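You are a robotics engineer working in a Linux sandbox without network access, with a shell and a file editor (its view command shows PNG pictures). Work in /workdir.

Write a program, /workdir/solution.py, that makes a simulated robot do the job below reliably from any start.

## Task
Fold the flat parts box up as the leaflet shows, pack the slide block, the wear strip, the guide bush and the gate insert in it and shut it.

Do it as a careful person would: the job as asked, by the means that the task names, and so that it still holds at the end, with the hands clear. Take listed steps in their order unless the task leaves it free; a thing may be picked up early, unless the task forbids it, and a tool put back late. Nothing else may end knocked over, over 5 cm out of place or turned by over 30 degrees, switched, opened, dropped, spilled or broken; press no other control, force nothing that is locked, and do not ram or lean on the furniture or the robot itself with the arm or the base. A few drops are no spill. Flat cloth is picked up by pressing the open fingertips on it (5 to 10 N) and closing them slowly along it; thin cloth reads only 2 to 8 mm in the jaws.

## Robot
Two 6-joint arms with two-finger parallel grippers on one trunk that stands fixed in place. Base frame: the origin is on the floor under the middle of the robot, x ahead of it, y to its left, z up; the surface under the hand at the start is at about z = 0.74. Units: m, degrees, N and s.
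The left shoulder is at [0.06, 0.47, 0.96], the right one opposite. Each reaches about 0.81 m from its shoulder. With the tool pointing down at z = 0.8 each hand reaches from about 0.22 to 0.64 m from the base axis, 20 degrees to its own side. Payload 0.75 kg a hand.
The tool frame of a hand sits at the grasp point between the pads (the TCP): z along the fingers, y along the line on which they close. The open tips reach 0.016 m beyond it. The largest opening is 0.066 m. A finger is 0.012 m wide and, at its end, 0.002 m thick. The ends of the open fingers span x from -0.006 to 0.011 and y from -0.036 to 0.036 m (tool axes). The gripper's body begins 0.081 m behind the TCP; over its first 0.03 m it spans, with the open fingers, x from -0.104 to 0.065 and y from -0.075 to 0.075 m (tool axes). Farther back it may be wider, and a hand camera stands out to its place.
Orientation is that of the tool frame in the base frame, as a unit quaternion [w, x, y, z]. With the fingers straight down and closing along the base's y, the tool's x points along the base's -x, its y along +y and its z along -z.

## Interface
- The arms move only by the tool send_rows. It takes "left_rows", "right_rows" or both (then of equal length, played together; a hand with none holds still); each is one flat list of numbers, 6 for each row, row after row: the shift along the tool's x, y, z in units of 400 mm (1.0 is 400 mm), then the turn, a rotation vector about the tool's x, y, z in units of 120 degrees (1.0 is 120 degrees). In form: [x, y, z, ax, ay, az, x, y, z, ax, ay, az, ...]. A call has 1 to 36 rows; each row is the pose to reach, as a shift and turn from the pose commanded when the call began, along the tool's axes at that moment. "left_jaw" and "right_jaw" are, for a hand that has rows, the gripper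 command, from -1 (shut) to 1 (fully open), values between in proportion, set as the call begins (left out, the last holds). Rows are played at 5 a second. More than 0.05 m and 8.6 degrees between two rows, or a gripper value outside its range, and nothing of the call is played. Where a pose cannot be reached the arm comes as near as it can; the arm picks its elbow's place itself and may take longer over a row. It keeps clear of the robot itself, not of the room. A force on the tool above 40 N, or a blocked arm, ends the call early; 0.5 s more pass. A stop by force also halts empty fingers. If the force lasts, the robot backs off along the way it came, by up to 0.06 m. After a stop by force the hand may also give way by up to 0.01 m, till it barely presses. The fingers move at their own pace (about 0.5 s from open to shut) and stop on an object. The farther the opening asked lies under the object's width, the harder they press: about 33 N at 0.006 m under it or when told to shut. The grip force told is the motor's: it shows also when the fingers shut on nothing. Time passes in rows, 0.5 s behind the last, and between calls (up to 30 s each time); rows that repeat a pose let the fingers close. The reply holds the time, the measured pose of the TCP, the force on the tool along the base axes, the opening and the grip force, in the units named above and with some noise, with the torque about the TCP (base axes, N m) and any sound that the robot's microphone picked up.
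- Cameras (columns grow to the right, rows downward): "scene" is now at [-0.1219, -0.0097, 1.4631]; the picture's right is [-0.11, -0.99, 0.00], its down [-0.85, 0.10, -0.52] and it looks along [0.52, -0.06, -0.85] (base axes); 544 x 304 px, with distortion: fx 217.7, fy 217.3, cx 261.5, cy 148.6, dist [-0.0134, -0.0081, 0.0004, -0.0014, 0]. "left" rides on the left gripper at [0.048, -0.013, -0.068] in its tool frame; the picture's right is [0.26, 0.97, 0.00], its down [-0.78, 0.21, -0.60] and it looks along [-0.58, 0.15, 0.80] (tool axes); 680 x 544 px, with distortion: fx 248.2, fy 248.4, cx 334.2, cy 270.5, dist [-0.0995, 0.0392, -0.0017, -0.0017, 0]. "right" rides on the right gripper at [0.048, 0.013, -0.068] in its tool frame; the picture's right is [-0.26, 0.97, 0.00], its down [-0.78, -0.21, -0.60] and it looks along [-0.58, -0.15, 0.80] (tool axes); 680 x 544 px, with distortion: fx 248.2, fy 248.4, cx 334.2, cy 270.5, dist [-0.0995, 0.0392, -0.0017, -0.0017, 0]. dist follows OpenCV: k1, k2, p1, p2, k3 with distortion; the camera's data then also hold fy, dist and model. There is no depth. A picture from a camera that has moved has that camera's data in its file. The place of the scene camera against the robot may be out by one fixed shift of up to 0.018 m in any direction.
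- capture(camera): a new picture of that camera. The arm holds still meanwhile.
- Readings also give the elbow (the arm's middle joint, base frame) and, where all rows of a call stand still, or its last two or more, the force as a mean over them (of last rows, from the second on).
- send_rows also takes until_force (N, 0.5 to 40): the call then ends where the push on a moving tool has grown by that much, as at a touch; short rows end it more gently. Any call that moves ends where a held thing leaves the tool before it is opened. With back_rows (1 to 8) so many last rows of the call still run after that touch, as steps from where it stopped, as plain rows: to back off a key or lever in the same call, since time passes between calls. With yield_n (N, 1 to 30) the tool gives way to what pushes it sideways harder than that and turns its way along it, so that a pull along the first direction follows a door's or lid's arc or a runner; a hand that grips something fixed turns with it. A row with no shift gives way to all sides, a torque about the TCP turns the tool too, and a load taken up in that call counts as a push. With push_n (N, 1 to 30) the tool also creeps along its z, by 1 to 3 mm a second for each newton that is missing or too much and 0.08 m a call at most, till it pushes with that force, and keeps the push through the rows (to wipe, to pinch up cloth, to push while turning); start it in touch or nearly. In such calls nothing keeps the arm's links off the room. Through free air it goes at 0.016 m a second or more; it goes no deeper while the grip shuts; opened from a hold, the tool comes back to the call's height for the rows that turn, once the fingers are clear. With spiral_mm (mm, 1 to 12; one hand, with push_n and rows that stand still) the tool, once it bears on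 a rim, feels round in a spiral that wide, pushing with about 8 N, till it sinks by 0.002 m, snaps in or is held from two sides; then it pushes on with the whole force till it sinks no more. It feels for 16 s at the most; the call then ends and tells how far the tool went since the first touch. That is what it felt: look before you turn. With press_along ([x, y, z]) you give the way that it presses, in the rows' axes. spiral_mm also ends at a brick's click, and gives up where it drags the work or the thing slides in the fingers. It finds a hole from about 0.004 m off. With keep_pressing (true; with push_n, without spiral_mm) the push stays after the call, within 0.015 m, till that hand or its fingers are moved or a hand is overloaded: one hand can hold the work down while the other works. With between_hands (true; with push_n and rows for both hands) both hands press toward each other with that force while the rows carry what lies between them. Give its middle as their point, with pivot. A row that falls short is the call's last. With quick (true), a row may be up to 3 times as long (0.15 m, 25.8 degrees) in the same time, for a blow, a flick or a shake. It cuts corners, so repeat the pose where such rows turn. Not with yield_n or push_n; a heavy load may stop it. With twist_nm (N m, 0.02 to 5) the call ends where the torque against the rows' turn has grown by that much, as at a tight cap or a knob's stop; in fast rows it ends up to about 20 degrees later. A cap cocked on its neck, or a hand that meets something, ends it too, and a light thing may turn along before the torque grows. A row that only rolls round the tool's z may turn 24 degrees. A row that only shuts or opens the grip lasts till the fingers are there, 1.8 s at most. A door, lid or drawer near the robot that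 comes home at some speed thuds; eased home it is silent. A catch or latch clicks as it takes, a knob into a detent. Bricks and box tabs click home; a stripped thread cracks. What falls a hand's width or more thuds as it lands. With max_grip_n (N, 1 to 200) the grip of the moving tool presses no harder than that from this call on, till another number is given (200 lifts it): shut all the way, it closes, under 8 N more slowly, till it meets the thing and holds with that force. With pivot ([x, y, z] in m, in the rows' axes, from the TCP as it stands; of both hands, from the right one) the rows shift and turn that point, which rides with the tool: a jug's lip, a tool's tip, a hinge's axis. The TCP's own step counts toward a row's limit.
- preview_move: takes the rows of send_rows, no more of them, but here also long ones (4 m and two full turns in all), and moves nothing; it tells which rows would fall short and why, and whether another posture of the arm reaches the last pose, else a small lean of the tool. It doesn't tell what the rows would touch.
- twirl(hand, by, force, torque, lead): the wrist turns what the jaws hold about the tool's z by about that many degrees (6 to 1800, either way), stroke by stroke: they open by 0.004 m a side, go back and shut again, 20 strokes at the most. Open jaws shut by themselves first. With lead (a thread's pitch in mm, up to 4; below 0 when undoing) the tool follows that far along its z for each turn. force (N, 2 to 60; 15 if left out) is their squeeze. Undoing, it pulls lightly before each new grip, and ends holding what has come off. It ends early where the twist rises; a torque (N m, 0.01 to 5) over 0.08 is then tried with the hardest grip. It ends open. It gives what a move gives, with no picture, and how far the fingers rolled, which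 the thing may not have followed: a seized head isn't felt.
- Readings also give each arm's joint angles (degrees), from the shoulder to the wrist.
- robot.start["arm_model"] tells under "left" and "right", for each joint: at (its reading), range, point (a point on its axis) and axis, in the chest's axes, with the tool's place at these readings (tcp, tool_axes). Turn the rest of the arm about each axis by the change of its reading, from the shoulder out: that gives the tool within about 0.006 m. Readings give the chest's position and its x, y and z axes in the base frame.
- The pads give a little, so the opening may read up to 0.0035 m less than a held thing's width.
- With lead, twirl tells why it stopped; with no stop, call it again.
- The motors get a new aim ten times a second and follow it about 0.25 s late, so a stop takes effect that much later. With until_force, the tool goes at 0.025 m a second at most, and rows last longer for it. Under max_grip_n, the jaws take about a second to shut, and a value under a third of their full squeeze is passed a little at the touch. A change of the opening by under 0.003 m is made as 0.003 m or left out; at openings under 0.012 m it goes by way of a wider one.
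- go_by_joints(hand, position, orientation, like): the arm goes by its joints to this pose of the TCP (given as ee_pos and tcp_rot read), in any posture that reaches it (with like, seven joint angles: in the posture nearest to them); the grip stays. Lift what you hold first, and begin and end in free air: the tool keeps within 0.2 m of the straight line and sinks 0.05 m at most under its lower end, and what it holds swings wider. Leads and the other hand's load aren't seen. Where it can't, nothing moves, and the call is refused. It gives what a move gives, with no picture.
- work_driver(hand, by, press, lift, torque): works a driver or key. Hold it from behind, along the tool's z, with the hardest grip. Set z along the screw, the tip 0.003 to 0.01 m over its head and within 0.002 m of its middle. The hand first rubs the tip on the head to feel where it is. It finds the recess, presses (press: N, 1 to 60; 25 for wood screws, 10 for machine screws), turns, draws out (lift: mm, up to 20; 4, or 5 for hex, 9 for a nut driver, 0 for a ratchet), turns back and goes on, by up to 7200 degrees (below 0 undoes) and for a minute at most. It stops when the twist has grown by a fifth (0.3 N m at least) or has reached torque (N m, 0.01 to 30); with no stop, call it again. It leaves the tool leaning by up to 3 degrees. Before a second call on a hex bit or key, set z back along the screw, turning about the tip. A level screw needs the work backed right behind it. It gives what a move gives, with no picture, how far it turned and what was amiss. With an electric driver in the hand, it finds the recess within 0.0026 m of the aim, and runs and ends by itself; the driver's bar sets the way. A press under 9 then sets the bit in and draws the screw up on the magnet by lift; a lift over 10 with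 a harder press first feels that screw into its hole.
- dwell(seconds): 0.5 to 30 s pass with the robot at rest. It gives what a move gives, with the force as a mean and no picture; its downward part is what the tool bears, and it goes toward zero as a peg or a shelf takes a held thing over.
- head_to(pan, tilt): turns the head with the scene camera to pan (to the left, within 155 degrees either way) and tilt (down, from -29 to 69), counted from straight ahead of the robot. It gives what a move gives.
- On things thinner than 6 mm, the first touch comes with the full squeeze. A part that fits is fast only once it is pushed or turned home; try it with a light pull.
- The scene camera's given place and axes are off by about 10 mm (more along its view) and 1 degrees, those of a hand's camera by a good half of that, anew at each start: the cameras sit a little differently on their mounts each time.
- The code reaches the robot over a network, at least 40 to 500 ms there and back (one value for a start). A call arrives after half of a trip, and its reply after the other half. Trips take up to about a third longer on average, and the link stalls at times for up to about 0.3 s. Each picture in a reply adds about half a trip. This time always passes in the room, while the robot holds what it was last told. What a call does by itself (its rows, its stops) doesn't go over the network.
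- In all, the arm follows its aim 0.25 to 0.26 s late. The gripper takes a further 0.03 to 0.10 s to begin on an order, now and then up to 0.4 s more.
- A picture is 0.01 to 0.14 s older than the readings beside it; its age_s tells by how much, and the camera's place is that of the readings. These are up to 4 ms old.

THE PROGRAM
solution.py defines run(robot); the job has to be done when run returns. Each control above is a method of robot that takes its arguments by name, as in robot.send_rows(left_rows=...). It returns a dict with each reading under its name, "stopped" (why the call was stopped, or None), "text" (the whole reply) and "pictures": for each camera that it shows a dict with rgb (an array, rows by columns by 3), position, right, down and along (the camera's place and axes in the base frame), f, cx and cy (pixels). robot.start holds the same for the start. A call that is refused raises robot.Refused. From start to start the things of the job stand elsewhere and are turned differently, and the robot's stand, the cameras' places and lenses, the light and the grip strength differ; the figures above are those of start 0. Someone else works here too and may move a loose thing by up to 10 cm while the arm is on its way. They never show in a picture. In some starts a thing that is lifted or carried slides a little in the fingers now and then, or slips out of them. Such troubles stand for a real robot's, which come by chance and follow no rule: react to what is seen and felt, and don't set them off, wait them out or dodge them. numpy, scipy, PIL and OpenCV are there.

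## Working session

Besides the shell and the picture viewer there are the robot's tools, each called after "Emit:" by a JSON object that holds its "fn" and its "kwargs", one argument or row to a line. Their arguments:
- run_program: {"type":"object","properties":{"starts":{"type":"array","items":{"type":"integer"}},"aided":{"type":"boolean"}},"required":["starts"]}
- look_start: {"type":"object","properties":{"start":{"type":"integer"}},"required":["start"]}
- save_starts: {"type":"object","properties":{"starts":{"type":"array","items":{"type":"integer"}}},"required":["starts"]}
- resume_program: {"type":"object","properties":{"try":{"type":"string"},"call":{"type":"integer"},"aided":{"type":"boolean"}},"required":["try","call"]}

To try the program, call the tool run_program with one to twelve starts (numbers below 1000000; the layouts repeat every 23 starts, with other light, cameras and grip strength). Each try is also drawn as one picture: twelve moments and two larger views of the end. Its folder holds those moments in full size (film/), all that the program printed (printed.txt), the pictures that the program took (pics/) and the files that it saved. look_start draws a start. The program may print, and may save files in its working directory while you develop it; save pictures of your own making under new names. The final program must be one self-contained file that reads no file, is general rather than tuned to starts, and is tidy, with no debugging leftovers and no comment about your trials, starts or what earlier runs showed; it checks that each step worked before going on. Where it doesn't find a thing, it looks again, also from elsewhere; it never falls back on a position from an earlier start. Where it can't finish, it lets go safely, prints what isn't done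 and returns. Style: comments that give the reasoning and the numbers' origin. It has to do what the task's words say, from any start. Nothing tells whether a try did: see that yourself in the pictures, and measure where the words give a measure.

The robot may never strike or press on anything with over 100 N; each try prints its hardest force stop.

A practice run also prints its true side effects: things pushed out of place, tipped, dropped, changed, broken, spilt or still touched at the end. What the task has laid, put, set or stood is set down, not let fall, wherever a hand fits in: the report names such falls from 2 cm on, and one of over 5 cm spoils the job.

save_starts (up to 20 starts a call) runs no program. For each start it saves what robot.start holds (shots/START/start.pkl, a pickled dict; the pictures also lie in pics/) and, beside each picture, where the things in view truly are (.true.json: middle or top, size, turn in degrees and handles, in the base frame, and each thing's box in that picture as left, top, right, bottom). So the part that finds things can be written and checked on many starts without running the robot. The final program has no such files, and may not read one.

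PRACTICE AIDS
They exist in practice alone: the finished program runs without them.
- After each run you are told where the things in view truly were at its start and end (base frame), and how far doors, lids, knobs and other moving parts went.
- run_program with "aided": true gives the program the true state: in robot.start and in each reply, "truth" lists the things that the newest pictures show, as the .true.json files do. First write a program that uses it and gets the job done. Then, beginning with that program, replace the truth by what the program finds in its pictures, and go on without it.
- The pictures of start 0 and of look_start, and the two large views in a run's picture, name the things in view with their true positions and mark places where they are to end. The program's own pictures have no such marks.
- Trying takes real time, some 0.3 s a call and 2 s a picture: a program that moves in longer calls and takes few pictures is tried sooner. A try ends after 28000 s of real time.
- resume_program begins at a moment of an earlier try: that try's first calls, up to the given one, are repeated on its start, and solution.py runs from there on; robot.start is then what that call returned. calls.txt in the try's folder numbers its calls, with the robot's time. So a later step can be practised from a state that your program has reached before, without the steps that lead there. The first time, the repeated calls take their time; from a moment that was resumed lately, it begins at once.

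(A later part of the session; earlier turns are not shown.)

```bash
cd /workdir; cat src/a_head.py src/b_box.py src/c_view.py
```

```text
import numpy as np
import cv2
from scipy.ndimage import map_coordinates
from scipy.spatial.transform import Rotation

MM = 0.001
DEG = np.pi / 180
X, Y, Z = np.eye(3)
TABLE = 0.74


class GiveUp(Exception):
    """A step cannot be finished; the text says which."""


# ---------------------------------------------------------------- rigid motions
def unit(v):
    v = np.asarray(v, float)
    return v / np.linalg.norm(v)


def turn(rotvec):
    """Rotation matrix of a rotation vector (Rodrigues)."""
    x, y, z = rotvec
    a = (x * x + y * y + z * z) ** 0.5
    if a < 1e-12:
        return np.eye(3)
    K = np.array([[0, -z, y], [z, 0, -x], [-y, x, 0]]) / a
    return np.eye(3) + np.sin(a) * K + (1 - np.cos(a)) * K @ K


def rotvec_of(R):
    return Rotation.from_matrix(R).as_rotvec()


def pose(R=None, p=(0, 0, 0)):
    T = np.eye(4)
    T[:3, :3] = np.eye(3) if R is None else R
    T[:3, 3] = p
    return T


def inverse(T):
    return pose(T[:3, :3].T, -T[:3, :3].T @ T[:3, 3])


def carry(T, points):
    return np.asarray(points, float) @ T[:3, :3].T + T[:3, 3]


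def nudge(v):
    """Pose of a small shift v[:3] and turn v[3:]."""
    return pose(turn(v[3:]), v[:3])


def about(point, rotvec):
    """Turn about an axis through a point."""
    R = turn(rotvec)
    return pose(R, point - R @ point)


def axes(z, y):
    """Tool axes with the fingers along z, closing as nearly along y as that allows."""
    z = unit(z)
    y = unit(y - z * np.dot(y, z))
    return np.column_stack([np.cross(y, z), y, z])


def wrap(angle):
    return (angle + np.pi) % (2 * np.pi) - np.pi


def least_squares(residuals, x, steps=4, h=1e-5):
    """Gauss-Newton; returns the solution and its covariance."""
    x = np.array(x, float)
    for _ in range(steps):
        r = residuals(x)
        J = np.column_stack([(residuals(x + h * e) - r) / h for e in np.eye(len(x))])
        covariance = np.linalg.inv(J.T @ J)
        x -= covariance @ J.T @ r
    return x, covariance


# ---------------------------------------------------------------- the box
# Box axes: origin on the table under the floor's middle, X to the box's right, Y toward the
# lid. The die-cut outline (mm) was measured on rectified pictures of the flat blank.
CARD = 2.8 * MM


def both_sides(points):
    """Whole outline from its right half."""
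    return points + [(-x, y) for x, y in points[::-1]]


# name: parent, direction away from the crease, the crease's distance along it, convex pieces
PANELS = {
    "floor": (None, None, 0, [both_sides([(91.4, -71.4), (91.4, 71.4)])]),
    "front": ("floor", -Y, 71.4, [both_sides([(91.8, -120.4), (91.8, -71.4)])]),
    "top": ("front", -Y, 120.4, [both_sides([(87.7, -127.4), (87.7, -120.4)])]),
    "inner": ("top", -Y, 127.4, [both_sides([(84.6, -172.5), (87.7, -127.4)])] + [
        [(s * 34, -175.4), (s * 66, -175.4), (s * 68, -172.5), (s * 32, -172.5)] for s in (1, -1)]),
    "back": ("floor", Y, 71.4, [both_sides([(91.4, 71.4), (91.4, 120.4)])]),
    "lid": ("back", Y, 120.4, [both_sides([(87, 120.4), (87, 253.2)])]),
    "flap": ("lid", Y, 253.2, [both_sides([(81, 253.2), (71, 294)])]),
}
SIDES = {"right": 1, "left": -1}
for _name, _s in SIDES.items():
    for _panel, _parent, _out, _crease, _outline in (
        ("side", "floor", _s * X, 91.4, [(91.4, -68.1), (140.7, -68.1), (140.7, 68.1), (91.4, 68.1)]),
        ("front ear", _name + " side", -Y, 68,
         [(94.5, -127.2), (128.6, -127.2), (138.8, -107), (138.8, -68), (94.5, -68)]),
        ("back ear", _name + " side", Y, 68,
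         [(94.5, 68), (138.8, 68), (138.8, 104.4), (128.8, 124), (94.5, 124)]),
        ("wing", "lid", _s * X, 87,
         [(87, 126), (96, 128.4), (106.4, 136.6), (117.3, 151.3), (127.8, 171), (127.8, 230.3), (87, 246.7)]),
    ):
        PANELS[f"{_name} {_panel}"] = (_parent, _out, _crease, [[(_s * x, y) for x, y in _outline]])
CREASES = list(PANELS)[1:]
SLOTS = [[(s * 31.8, -66.8), (s * 68.3, -66.8), (s * 68.3, -62.3), (s * 31.8, -62.3)] for s in (1, -1)]


def crease_line(name):
    """A point on a crease and its axis in the flat blank; a positive turn folds inward."""
    _, out, distance, _ = PANELS[name]
    return out * distance * MM + Z * CARD / 2, np.cross(out, Z)


class Box:
    """Where the box stands and how far each crease is folded (radians)."""

    def __init__(self, x, y, yaw, folds=None):
        self.x, self.y, self.yaw = x, y, yaw
        self.folds = dict.fromkeys(CREASES, 0.0)
        self.folds.update(folds or {})

    def changed(self, folds=None, shift=(0, 0, 0)):
        return Box(self.x + shift[0], self.y + shift[1], self.yaw + shift[2], {**self.folds, **(folds or {})})

    @property
    def frame(self):
        return pose(turn(Z * self.yaw), (self.x, self.y, TABLE))

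    def panel_poses(self):
        """For each panel, the motion that takes flat-blank coordinates to the base frame."""
        poses = {"floor": self.frame}
        for name in CREASES:
            point, axis = crease_line(name)
            poses[name] = poses[PANELS[name][0]] @ about(point, axis * self.folds[name])
        return poses


def anticlockwise(outline):
    P = np.array(outline, float) * MM
    Q = np.roll(P, -1, 0)
    return P if np.sum(P[:, 0] * Q[:, 1] - P[:, 1] * Q[:, 0]) > 0 else P[::-1]


def prism(outline):
    """Planes n.p <= d of a convex piece of card; the first is its white face, the second its brown one."""
    P = anticlockwise(outline)
    E = np.roll(P, -1, 0) - P
    N = np.column_stack([E[:, 1], -E[:, 0], 0 * E[:, 0]]) / np.linalg.norm(E, axis=1)[:, None]
    return np.vstack([Z, -Z, N]), np.r_[CARD, 0, np.sum(N[:, :2] * P, 1)]


def rim_points(outlines, spacing=4 * MM):
    """Points on both rims of the cut edges, with the edge's direction."""
    points, directions = [], []
    for outline in outlines:
        P = anticlockwise(outline)
        for a, b in zip(P, np.roll(P, -1, 0)):
            n = max(1, int(np.linalg.norm(b - a) / spacing))
            for z in (CARD, 0):
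                points += [np.r_[a + (b - a) * (k + 0.5) / n, z] for k in range(n)]
                directions += [np.r_[unit(b - a), 0]] * n
    return np.array(points), np.array(directions)


PRISMS = [(name, *prism(piece)) for name in PANELS for piece in PANELS[name][3]]
RIMS = {name: rim_points(PANELS[name][3] + (SLOTS if name == "floor" else [])) for name in PANELS}
NOTHING, WHITE, BROWN, CUT = range(4)


def cast_rays(poses, origin, rays):
    """What each ray from the origin meets first on the box, and how far away."""
    kind = np.full(len(rays), NOTHING)
    depth = np.full(len(rays), np.inf)
    for name, normals, offsets in PRISMS:
        T = poses[name]
        o, d = T[:3, :3].T @ (origin - T[:3, 3]), rays @ T[:3, :3]
        rate = d @ normals.T
        rate[np.abs(rate) < 1e-9] = 1e-9
        t = (offsets - normals @ o) / rate
        entries = np.where(rate < 0, t, -np.inf)
        entry, leave = entries.max(1), np.where(rate > 0, t, np.inf).min(1)
        hit = (entry < leave) & (entry > 0) & (entry < depth)
        face = np.minimum(entries.argmax(1), 2) + 1
        if name == "floor":
            at = (o + d * np.where(hit, entry, 0)[:, None]) / MM
            (x0, y0), _, (x1, y1), _ = SLOTS[0]
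            face[(np.abs(at[:, 0]) > x0) & (np.abs(at[:, 0]) < x1) & (at[:, 1] > y0) & (at[:, 1] < y1)] = CUT
        kind[hit], depth[hit] = face[hit], entry[hit]
    return kind, depth


# ---------------------------------------------------------------- pictures
class View:
    """One picture with its lens and its camera's pose (x right, y down, z along)."""

    def __init__(self, picture):
        self.rgb = np.asarray(picture["rgb"])
        self.focal = np.array([picture["f"], picture.get("fy", picture["f"])])
        self.centre = np.array([picture["cx"], picture["cy"]])
        self.dist = np.array(picture.get("dist", np.zeros(5)), float)
        R = np.column_stack([picture["right"], picture["down"], picture["along"]])
        self.camera = pose(Rotation.from_matrix(R).as_matrix(), picture["position"])
        smooth = cv2.GaussianBlur(self.rgb.astype(np.float32), (0, 0), 0.7)
        # The card's white face is twice as bright in blue as the wood, its own brown back or its
        # cut edge, whatever the colour cast; so the blue channel carries its outline.
        self.blue = smooth[..., 2]
        self.log_blue = {width: cv2.GaussianBlur(np.log(self.blue + 10), (0, 0), width / 2) for width in (2, 4)}
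        # The robot is black: wide dark patches hide the scene and their borders are no card edges.
        brightness = smooth.max(2)
        dark = (brightness < 0.36 * np.percentile(brightness, 92)).astype(np.uint8)
        dark = cv2.morphologyEx(dark, cv2.MORPH_OPEN, np.ones((9, 9), np.uint8))
        self.hidden = cv2.dilate(dark, np.ones((7, 7), np.uint8)) > 0

    def distort(self, xy):
        k1, k2, p1, p2, k3 = self.dist
        x, y = xy[..., 0], xy[..., 1]
        r2 = x * x + y * y
        gain = 1 + r2 * (k1 + r2 * (k2 + r2 * k3))
        return np.stack([x * gain + 2 * p1 * x * y + p2 * (r2 + 2 * x * x),
                         y * gain + 2 * p2 * x * y + p1 * (r2 + 2 * y * y)], -1)

    def project(self, points, camera=None):
        """Pixels of base-frame points; points behind the camera land far outside the picture."""
        camera = self.camera if camera is None else camera
        c = (np.asarray(points, float) - camera[:3, 3]) @ camera[:3, :3]
        xy = np.clip(c[..., :2] / np.maximum(c[..., 2:], 1e-4), -4, 4)
        return np.where(c[..., 2:] > 1e-4, self.distort(xy) * self.focal + self.centre, -1e4)

    def rays(self, pixels, camera=None):
        camera = self.camera if camera is None else camera
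        aim = (np.asarray(pixels, float) - self.centre) / self.focal
        xy = aim.copy()
        for _ in range(25):
            xy += 0.6 * (aim - self.distort(xy))
        d = np.concatenate([xy, np.ones_like(xy[..., :1])], -1)
        return d / np.linalg.norm(d, axis=-1, keepdims=True) @ camera[:3, :3].T

    def shows(self, pixels, border=3):
        """Which pixels lie in the picture and are not covered by the robot."""
        h, w = self.hidden.shape
        u, v = pixels[..., 0], pixels[..., 1]
        inside = (u >= border) & (v >= border) & (u < w - 1 - border) & (v < h - 1 - border)
        return inside & ~self.hidden[np.clip(v + 0.5, 0, h - 1).astype(int), np.clip(u + 0.5, 0, w - 1).astype(int)]

    def sample(self, image, pixels):
        return map_coordinates(image, [pixels[..., 1], pixels[..., 0]], order=1, mode="nearest")


class Outline:
    """The borders of the white face that a view should show for a supposed box."""

    def __init__(self, view, box, camera=None, panels=PANELS):
        self.view = view
        camera = view.camera if camera is None else camera
        poses = box.panel_poses()
        self.panel = np.concatenate([[list(PANELS).index(name)] * len(RIMS[name][0]) for name in panels])
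        self.local = np.vstack([RIMS[name][0] for name in panels])
        self.points = points = np.vstack([carry(poses[name], RIMS[name][0]) for name in panels])
        along = np.vstack([RIMS[name][1] @ poses[name][:3, :3].T for name in panels])
        self.pixels = view.project(points, camera)
        tangent = view.project(points + along * 0.2 * MM, camera) - self.pixels
        self.normals = tangent[:, ::-1] * [1, -1] / (np.linalg.norm(tangent, axis=1)[:, None] + 1e-9)
        self.range = np.linalg.norm(points - camera[:3, 3], axis=1)
        self.keep(view.shows(self.pixels))
        beside = np.vstack([self.pixels - 0.4 * self.normals, self.pixels + 0.4 * self.normals])
        kind, depth = cast_rays(poses, camera[:3, 3], view.rays(beside, camera))
        kind, depth = kind.reshape(2, -1), depth.reshape(2, -1)
        self.normals[kind[1] == WHITE] *= -1
        self.keep(((kind[0] == WHITE) != (kind[1] == WHITE)) & (depth.min(0) > self.range - 3 * MM))

    def keep(self, chosen):
        for field in ("panel", "local", "points", "pixels", "normals", "range"):
            setattr(self, field, getattr(self, field)[chosen])

    def predicted(self, poses, camera):
        T = np.array([poses[name] for name in PANELS])[self.panel]
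        return self.view.project(np.einsum("nij,nj->ni", T[:, :3, :3], self.local) + T[:, :3, 3], camera)

    def snap(self, reach):
        """Move each point along its normal to the best bright-to-dark step within reach pixels."""
        steps = np.arange(-reach - 1.5, reach + 1.6, 0.5)
        lines = self.pixels[:, None] + steps[:, None] * self.normals[:, None]
        aside = (self.normals[:, ::-1] * [1, -1])[:, None]
        level = sum(self.view.sample(self.view.blue, lines + k * aside) for k in (-1, 0, 1)) / 3
        drop = level[:, :-4] - level[:, 4:]
        contrast = drop / (level[:, :-4] + 10)
        merit = drop * np.exp(-0.5 * (steps[2:-2] / (reach + 1)) ** 2) * self.view.shows(lines[:, 2:-2], 1)
        peak = (drop[:, 1:-1] >= drop[:, :-2]) & (drop[:, 1:-1] >= drop[:, 2:])
        best = np.where(peak, merit[:, 1:-1], -1).argmax(1) + 1
        rows = np.arange(len(best))
        a, b, c = (drop[rows, best + k] for k in (-1, 0, 1))
        self.offset = steps[best + 2] + 0.25 * np.clip((a - c) / np.minimum(a - 2 * b + c, -1e-6), -1, 1)
        self.found = (contrast[rows, best] > 0.09) & (merit[rows, best] > 0) & peak[rows, best - 1]
        self.targets = self.pixels + self.offset[:, None] * self.normals

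    def misfit(self, poses, camera):
        return np.sum((self.predicted(poses, camera) - self.targets) * self.normals, 1) * self.found
```

```bash
cd /workdir; cat src/d_arm.py src/h_fold.py
```

```text
# ---------------------------------------------------------------- the arms
# Link sizes and joint ranges follow from robot.start["arm_model"].
UPPER_ARM, ELBOW_SET, FOREARM, HAND = 0.3059, 11.31 * DEG, 0.300, 0.1997
RANGES = np.radians([[-175, 175], [-104, 70], [2, 178], [-175, 175], [-105, 126], [-175, 175]])
# Friction leaves each joint this far short of its aim, and gravity pulls it this far beyond it
# for each metre that the hand stands out from it (aim against reading, over free moves).
DEAD_BAND = np.radians([0.1, 0.75, 0.35, 0.17, 0.25, 0.17])
SAG = np.radians([0, 2.5, 1.7, 1.0, 1.0, 0])
# The servos' stiffness (N m a radian), from the readings while pressing on the table.
STIFFNESS = np.array([43, 265, 227, 10.4, 37, 10.4])
OPEN = 66 * MM
LONGEST_ROW = (45 * MM, 8 * DEG)
# Middle of a fingertip's end in tool axes, the jaws shut; the end is 10 mm wide.
TIP = np.array([3.2, 0, 16]) * MM


def finger(side, opening=OPEN):
    """End of the inner face of the finger on the tool's +y (1) or -y (-1) side."""
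    return TIP + Y * side * opening / 2


def placed(point, R, at=TIP):
    """Tool pose with axes R that brings the tool point `at` to a point."""
    return pose(R, point - R @ at)


class Push:
    """A tool pose in which the tool point `at` also presses with a force (N, base axes)."""

    def __init__(self, T, force=(0, 0, 0), at=TIP):
        self.T, self.force, self.at = T, np.asarray(force, float), at


def between(A, B, share):
    return pose(A[:3, :3] @ turn(share * rotvec_of(A[:3, :3].T @ B[:3, :3])), A[:3, 3] + share * (B[:3, 3] - A[:3, 3]))


def apart(A, B):
    return np.linalg.norm(A[:3, 3] - B[:3, 3]), np.linalg.norm(rotvec_of(A[:3, :3].T @ B[:3, :3]))


def line(A, B, step=10 * MM):
    """Poses from just after A to B, a step (or 0.6 degrees for each of its mm) apart."""
    shift, angle = apart(A, B)
    n = int(max(shift / step, angle / min(7 * DEG, step * 10)) + 0.999) or 1
    return [between(A, B, k / n) for k in range(1, n + 1)]


class Arm:
    """One arm: its kinematics, what calibration found, and what it was last told."""

    def __init__(self, name):
        self.name = name
        self.side = 1 if name == "left" else -1
        self.shoulder = np.array([0.06, 0.47 * self.side, 0.96])
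        g = self.side
        view = np.column_stack([[0.256 * g, 0.9667, 0], [-0.7757, 0.2055 * g, -0.5968], [-0.577, 0.1526 * g, 0.8024]])
        self.mount = pose(Rotation.from_matrix(view).as_matrix(), [0.0475, -0.0127 * g, -0.0673])
        self.zero_errors = np.zeros(6)   # true joint angles less their readings
        self.mount_error = np.zeros(6)
        self.lead = np.zeros(6)          # how far the aim is set ahead, against friction
        self.trim = np.zeros(6)
        self.told = self.goal = self.aim = self.aim_joints = self.joints = self.read_pose = self.force = self.width = None

    def forward(self, q):
        g = -self.side
        R = turn(Z * g * q[0])
        elbow = self.shoulder + R @ turn(Y * (q[1] + ELBOW_SET)) @ Z * UPPER_ARM
        R = R @ turn(Y * (q[1] + q[2]))
        wrist = elbow + R[:, 2] * FOREARM
        R = R @ turn(Z * g * q[3]) @ turn(Y * q[4]) @ turn(Z * g * q[5])
        return pose(R, wrist + R[:, 2] * HAND)

    def jacobian(self, q, at):
        """Shift of a tool point (rows 0 to 2) and turn of the tool (3 to 5) for each joint."""
        T = self.forward(q)
        moved = [self.forward(q + 1e-4 * e) for e in np.eye(6)]
        return np.column_stack([np.r_[carry(M, at) - carry(T, at), rotvec_of(M[:3, :3] @ T[:3, :3].T)] for M in moved]) / 1e-4

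    def solve(self, T):
        """True joint angles for a tool pose, elbow up and wrist bent down; None if out of reach."""
        g = -self.side
        w = T[:3, 3] - T[:3, 2] * HAND - self.shoulder
        d = np.linalg.norm(w)
        if not 0.1 < d < UPPER_ARM + FOREARM - 0.2 * MM:
            return None
        heading, pitch = np.arctan2(w[1], w[0]), np.arctan2(np.hypot(w[0], w[1]), w[2])
        q2 = pitch - np.arccos((UPPER_ARM ** 2 + d * d - FOREARM ** 2) / (2 * UPPER_ARM * d)) - ELBOW_SET
        q3 = pitch + np.arccos((FOREARM ** 2 + d * d - UPPER_ARM ** 2) / (2 * FOREARM * d)) - q2
        M = (turn(Z * heading) @ turn(Y * (q2 + q3))).T @ T[:3, :3]
        return np.array([g * heading, q2, q3, g * np.arctan2(M[1, 2], M[0, 2]), np.arccos(np.clip(M[2, 2], -1, 1)),
                         g * np.arctan2(M[2, 1], -M[2, 0])])

    def ease(self, T):
        """How far (radians) a pose keeps from the joints' stops and from the stretched elbow and wrist."""
        q = self.solve(T)
        if q is None:
            return -1.0
        q = q - self.zero_errors
        return min((q - RANGES[:, 0]).min(), (RANGES[:, 1] - q).min(), q[2] - 22 * DEG, q[4] - 8 * DEG)

    def read(self, reply):
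        w, x, y, z = reply[self.name + "_tcp_rot"]
        self.read_pose = pose(Rotation.from_quat([x, y, z, w]).as_matrix(), reply[self.name + "_ee_pos"])
        self.joints = np.radians(np.delete(reply[self.name + "_joint angles"], 2))
        self.force = np.array(reply.get(self.name + "_mean force", reply[self.name + "_force"]))
        self.width = reply[self.name + "_width"]

    def corrected(self, joints, read_pose, zero_errors):
        return self.forward(joints + zero_errors) @ inverse(self.forward(joints)) @ read_pose

    @property
    def tool(self):
        """Where the tool truly is."""
        return self.corrected(self.joints, self.read_pose, self.zero_errors)

    @property
    def camera(self):
        return self.tool @ self.mount @ nudge(self.mount_error)

    def order_for(self, goal):
        """The pose to ask for so that the tool, coming from its last aim, truly gets to a pose or Push."""
        self.goal = goal if isinstance(goal, Push) else Push(goal)
        T = self.goal.T
        q = self.solve(T)
        if q is None:
            raise GiveUp(f"the {self.name} hand cannot reach {np.round(T[:3, 3], 3)}")
        if self.aim_joints is not None:
            self.lead = np.clip(self.lead + 4 * (q - self.aim_joints), -DEAD_BAND, DEAD_BAND)
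        self.aim, self.aim_joints = T, q
        levers = -self.jacobian(q, -0.09 * Z)[2]
        strain = self.goal.force @ self.jacobian(q, self.goal.at)[:3] / STIFFNESS
        # Pressing down takes the arm's weight off its joints, and with it part of their friction.
        lead = self.lead * np.clip(1 + self.goal.force[2] / 40, 0.5, 1)
        return self.forward(q - self.zero_errors - SAG * levers + strain + lead + self.trim)

    def correct(self, at):
        """Shift the joints' aims by what the readings still lack; a degree counts as a millimetre."""
        tool = self.tool
        weights = np.r_[[1 / MM] * 3, [1 / DEG] * 3]
        J = self.jacobian(self.aim_joints, at) * weights[:, None]
        miss = np.r_[carry(self.aim, at) - carry(tool, at), rotvec_of(self.aim[:3, :3] @ tool[:3, :3].T)] * weights
        lack = np.linalg.solve(J.T @ J + np.eye(6) / DEG ** 2, J.T @ miss)
        off = np.abs(lack) * np.linalg.norm(J, axis=0) > 0.4
        pulling = self.lead * np.sign(lack) > 0.5 * DEAD_BAND
        self.trim = np.clip(self.trim + lack * (off & pulling), -1.5 * DEG, 1.5 * DEG)
        self.lead = np.where(off & ~pulling, DEAD_BAND * np.sign(lack), self.lead)


class Hands:
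    """Sends the moves of both arms and keeps their readings."""

    def __init__(self, robot):
        self.robot = robot
        self.left, self.right = self.arms = Arm("left"), Arm("right")
        self.take(robot.start)
        for arm in self.arms:
            self.restart(arm)

    def take(self, reply):
        self.reply = reply
        for arm in self.arms:
            arm.read(reply)

    def restart(self, arm):
        """After a stop the robot counts rows from where the hand stands."""
        arm.told, arm.aim, arm.aim_joints = arm.read_pose, arm.tool, arm.joints + arm.zero_errors
        arm.goal, arm.lead, arm.trim = Push(arm.aim), np.zeros(6), np.zeros(6)

    def go(self, arm, T):
        """Travel through free air, by the joints."""
        arm.trim = np.zeros(6)
        order = arm.order_for(T)
        x, y, z, w = Rotation.from_matrix(order[:3, :3]).as_quat()
        self.take(self.robot.go_by_joints(hand=arm.name, position=order[:3, 3].tolist(), orientation=[w, x, y, z],
                                          like=np.insert(np.degrees(arm.aim_joints), 2, 0).tolist()))
        arm.told = order
        if self.reply["stopped"]:
            self.restart(arm)
            raise GiveUp(f"the {arm.name} arm was stopped on its way: {self.reply['stopped']}")

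    def play(self, paths, jaws=None, **options):
        """Play tool poses (one list for each arm that moves) at five a second; False if stopped."""
        orders = [{arm: arm.told for arm in paths}]
        for k in range(max(len(path) for path in paths.values())):
            last, new = orders[-1], {arm: arm.order_for(path[min(k, len(path) - 1)]) for arm, path in paths.items()}
            n = 1 + int(max(max(np.divide(apart(last[arm], new[arm]), LONGEST_ROW)) for arm in paths))
            orders += [{arm: between(last[arm], new[arm], (i + 1) / n) for arm in paths} for i in range(n)]
        for first in range(1, len(orders), 36):
            call = dict(options)
            for arm in paths:
                steps = [inverse(arm.told) @ order[arm] for order in orders[first:first + 36]]
                arm.told = arm.told @ steps[-1]
                call[arm.name + "_rows"] = [float(r) for T in steps for r in (*T[:3, 3] / 0.4, *rotvec_of(T[:3, :3]) / (120 * DEG))]
                if jaws and arm in jaws and first == 1:
                    call[arm.name + "_jaw"] = float(np.clip(2 * jaws[arm] / OPEN - 1, -1, 1))
            self.take(self.robot.send_rows(**call))
            if self.reply["stopped"] or "out of reach" in self.reply["text"]:
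                log('   STOP', news(self.reply))  #DBG
                for arm in paths:
                    self.restart(arm)
                return False
        return True

    def move(self, arm, *poses, step=10 * MM, jaw=None, **options):
        """Straight lines through the poses."""
        path = [arm.aim]
        for T in poses:
            path += line(path[-1], T, step)
        return self.play({arm: path[1:]}, None if jaw is None else {arm: jaw}, **options)

    def set_jaws(self, arm, opening, **options):
        self.play({arm: [arm.goal]}, {arm: opening}, **options)

    def lag(self, arm, at=TIP):
        """From where a tool point is to where it was sent."""
        return carry(arm.aim, at) - carry(arm.tool, at)

    def settle(self, arm, at=TIP, within=1.2 * MM):
        """In free air: work off what friction has left of the last move."""
        for _ in range(4):
            if np.linalg.norm(self.lag(arm, at)) < within:
                break
            arm.correct(at)
            self.play({arm: [arm.aim]})

    def look(self, arm):
        view = View(self.robot.capture(camera=arm.name)["pictures"][arm.name])
        view.camera = arm.camera
        return view
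# ---------------------------------------------------------------- folding with one hand
HOVER = 0.11


def raised(T, height):
    return pose(None, Z * height) @ T


def backed(T, distance):
    return T @ pose(None, -Z * distance)


def panel_length(name):
    _, out, distance, pieces = PANELS[name]
    return (max(np.dot(corner, out[:2]) for corner in pieces[0]) - distance) * MM


class Fork:
    """One finger pins the card beside a crease while the other works on the panel beyond it.

    The blank weighs too little to stay put against a crease, so something must hold it down."""

    def __init__(self, hands, arm, box, name, along, inset):
        self.hands, self.arm, self.inset = hands, arm, inset
        parent = box.panel_poses()[PANELS[name][0]]
        point, axis = crease_line(name)
        self.out = parent[:3, :3] @ PANELS[name][1]
        self.pin = carry(parent, point + np.abs(axis) * along + Z * CARD / 2) - self.out * inset
        self.flat = -CARD / OPEN   # the tilt with one finger on the card and one on the table
        self.ease, self.side = max((min(arm.ease(self.goal(tilt, OPEN, side=side).T) for tilt in np.radians([0, 20, 44])), side)
                                   for side in (1, -1))

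    def goal(self, tilt, opening, press=0, other=0, side=None):
        """The line of the jaws rises by tilt; the pinning finger presses with `press`, the other with `other`."""
        side = side or self.side
        R = axes(self.out * np.sin(tilt) - Z * np.cos(tilt), side * (self.out * np.cos(tilt) + Z * np.sin(tilt)))
        heel = 2 * MM * (tilt > 0)   # a tilted fingertip stands on the outer edge of its 2 mm end
        at = finger(-side, opening + 2 * heel)
        centre = at + (finger(side, opening) - at) * other / max(press + other, 1)
        return Push(placed(self.pin - self.out * heel, R, at), -Z * (press + other), centre)

    def play(self, goals, opening=None, **options):
        return self.hands.play({self.arm: goals}, None if opening is None else {self.arm: opening}, **options)

    def land(self, press, opening=OPEN):
        T = self.goal(self.flat, opening).T
        self.hands.move(self.arm, raised(T, 50 * MM), step=25 * MM, jaw=opening)
        self.hands.move(self.arm, raised(T, 6 * MM), step=15 * MM)
        self.hands.settle(self.arm)
        return self.play([T, self.goal(self.flat, opening, press / 2, 2), self.goal(self.flat, opening, press, 3)])

    def prise(self, span, squeeze, press, tilts, shove):
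        """Squeeze the panel's edge toward the pin and tilt the hand: friction takes the edge along.

        The hand also shoves inward. Dragged the other way, the blank would load only the pin."""
        def goal(tilt, other=0):
            push = self.goal(tilt, span, press * (1 - 0.3 * tilt), other)
            push.force -= self.out * shove
            return push

        if not self.play([goal(self.flat, 3)] * 3, span - 18 * MM, max_grip_n=squeeze):
            return False
        tips(self, 'squeezed (span %.1f)' % (span / MM))  #DBG
        for part in tilts:
            span = self.arm.width
            done = self.play([goal(tilt) for tilt in np.radians(part)])
            tips(self, 'tilted')  #DBG
            if not done:
                return False
        return True

    def lower(self, tilt, press):
        """Let the panel go and put the free finger back on the table; the blank stays where it has slid to."""
        self.pin = self.pin - self.hands.lag(self.arm, finger(-self.side, self.arm.width)) * [1, 1, 0]
        return self.play([self.goal(t, OPEN, press) for t in np.linspace(tilt, self.flat, 7)], OPEN)

    def leave(self):
        """Open the jaws with the pinning finger kept in place, so that the panel springs back unhindered."""
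        arm = self.arm
        now = carry(arm.aim, finger(-self.side, arm.width))
        T = placed(now + Z * 2 * MM, arm.aim[:3, :3], finger(-self.side))
        self.hands.move(arm, T, step=12 * MM, jaw=OPEN, max_grip_n=200)
        self.hands.move(arm, raised(backed(T, 25 * MM), 25 * MM), raised(self.goal(0, OPEN).T, HOVER), step=20 * MM)


def pump(hands, arm, box, name, along):
    angle, length = box.folds[name], panel_length(name)
    if name == "top":
        angle, length = angle + box.folds["inner"], length + panel_length("inner")
    reach = length * np.cos(angle) + CARD / 2 * np.sin(angle)
    fork = Fork(hands, arm, box, name, along, min(OPEN - 3.5 * MM - reach, 20 * MM))
    span = fork.inset + reach
    (fork.land(18) and fork.prise(span, 10, 19, [(-1, 1, 3, 5, 7.5, 10), range(13, 38, 3)], 6) and fork.lower(37 * DEG, 10)
     and fork.prise(span - 2 * MM, 7, 15, [range(2, 43, 4)], 3))
    log('   pump stop', hands.reply['stopped'], arm.force)  #DBG
    fork.leave()


def blend(a, b, share):
    """A box part of the way from one state to another."""
    return a.changed({n: a.folds[n] + share * (b.folds[n] - a.folds[n]) for n in CREASES},
                     share * np.array([b.x - a.x, b.y - a.y, wrap(b.yaw - a.yaw)]))


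def springs_back_to(deepest):
    return 0.6 * max(deepest - 15 * DEG, 0)


class Grip:
    """A panel held by its faces. Turning it presses its parent onto the table, which gives the counter-force."""

    def __init__(self, hands, arm, name, tips, inward, states, sides=(1, -1)):
        """The fingers point along `inward` and end at `tips`, both given in the flat blank."""
        self.hands, self.arm, self.name = hands, arm, name
        self.ease = -np.inf
        for side in sides:
            seat = placed(tips, axes(inward, side * Z))
            ease = min(arm.ease(box.panel_poses()[name] @ seat) for box in states)
            if ease > self.ease:
                self.ease, self.seat = ease, seat

    def tool(self, box):
        return box.panel_poses()[self.name] @ self.seat

    def take(self, box, opening, T=None):
        self.box, T = box, self.tool(box) if T is None else T
        self.hands.move(self.arm, raised(backed(T, 35 * MM), 20 * MM), step=25 * MM, jaw=opening, max_grip_n=200)
        self.hands.move(self.arm, backed(T, 30 * MM))
        self.hands.settle(self.arm)
        self.hands.move(self.arm, T)
        self.hands.set_jaws(self.arm, 0)
        log('   grip width %.1f' % (self.arm.width / MM), self.arm.force, self.hands.lag(self.arm) / MM)  #DBG

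    def scoop(self, box, held):
        """Take a panel that stands flatter than the hand can lean: the squeeze brings it up to the state `held`."""
        angle = np.arcsin(-self.tool(held)[2, 2])
        length = panel_length(self.name)
        point, out = crease_line(self.name)[0], PANELS[self.name][1]
        along = self.seat[:3, 3] + self.seat[:3, :3] @ TIP - point
        along -= out * np.dot(along, out)
        crossing = carry(box.panel_poses()[self.name], point + along + out * (length - 11 * MM))
        T = placed(crossing, self.tool(held)[:3, :3], TIP - Z * 10 * MM)
        T = backed(T, max(TABLE + 3 * MM + 15 * MM * np.cos(angle) - carry(T, TIP)[2], 0) / np.sin(angle))
        self.take(held, 30 * MM, T)
        # The squeeze can bring the panel upright only as the hand rises.
        self.box = self.box.changed(shift=(carry(T, TIP) - carry(self.tool(self.box), TIP)) * [1, 1, 0])
        self.hands.move(self.arm, self.tool(self.box), step=4 * MM)
        log('   risen width %.1f' % (self.arm.width / MM), self.arm.force, self.hands.lag(self.arm) / MM, bstr(self.box))  #DBG

    def bring(self, box, press=0, step=10 * MM):
        n = max(len(line(self.tool(self.box), self.tool(box), step)), int(abs(box.folds[self.name] - self.box.folds[self.name]) / (6 * DEG)))
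        path = [Push(self.tool(blend(self.box, box, k / n)), -Z * press) for k in range(n + 1)]
        self.box = box
        return self.hands.play({self.arm: path})

    def bend(self, angle, press=3):
        return self.bring(self.box.changed({self.name: angle}), press)

    def release(self, opening=OPEN):
        T = self.tool(self.box)
        self.hands.play({self.arm: [T] * 2}, {self.arm: opening})
        self.hands.move(self.arm, backed(T, 40 * MM), raised(backed(T, 40 * MM), 35 * MM), step=20 * MM)


def edge_grip(hands, arm, name, along, states, sides=(1, -1)):
    point, axis = crease_line(name)
    out = PANELS[name][1]
    return Grip(hands, arm, name, point + np.abs(axis) * along + out * (panel_length(name) - 22 * MM), -out, states, sides)


def ear_grip(hands, arm, name, states):
    up = PANELS[PANELS[name][0]][1]
    return Grip(hands, arm, name, crease_line(name)[0] + PANELS[name][1] * 34 * MM + up * 126 * MM, -up, states)
```

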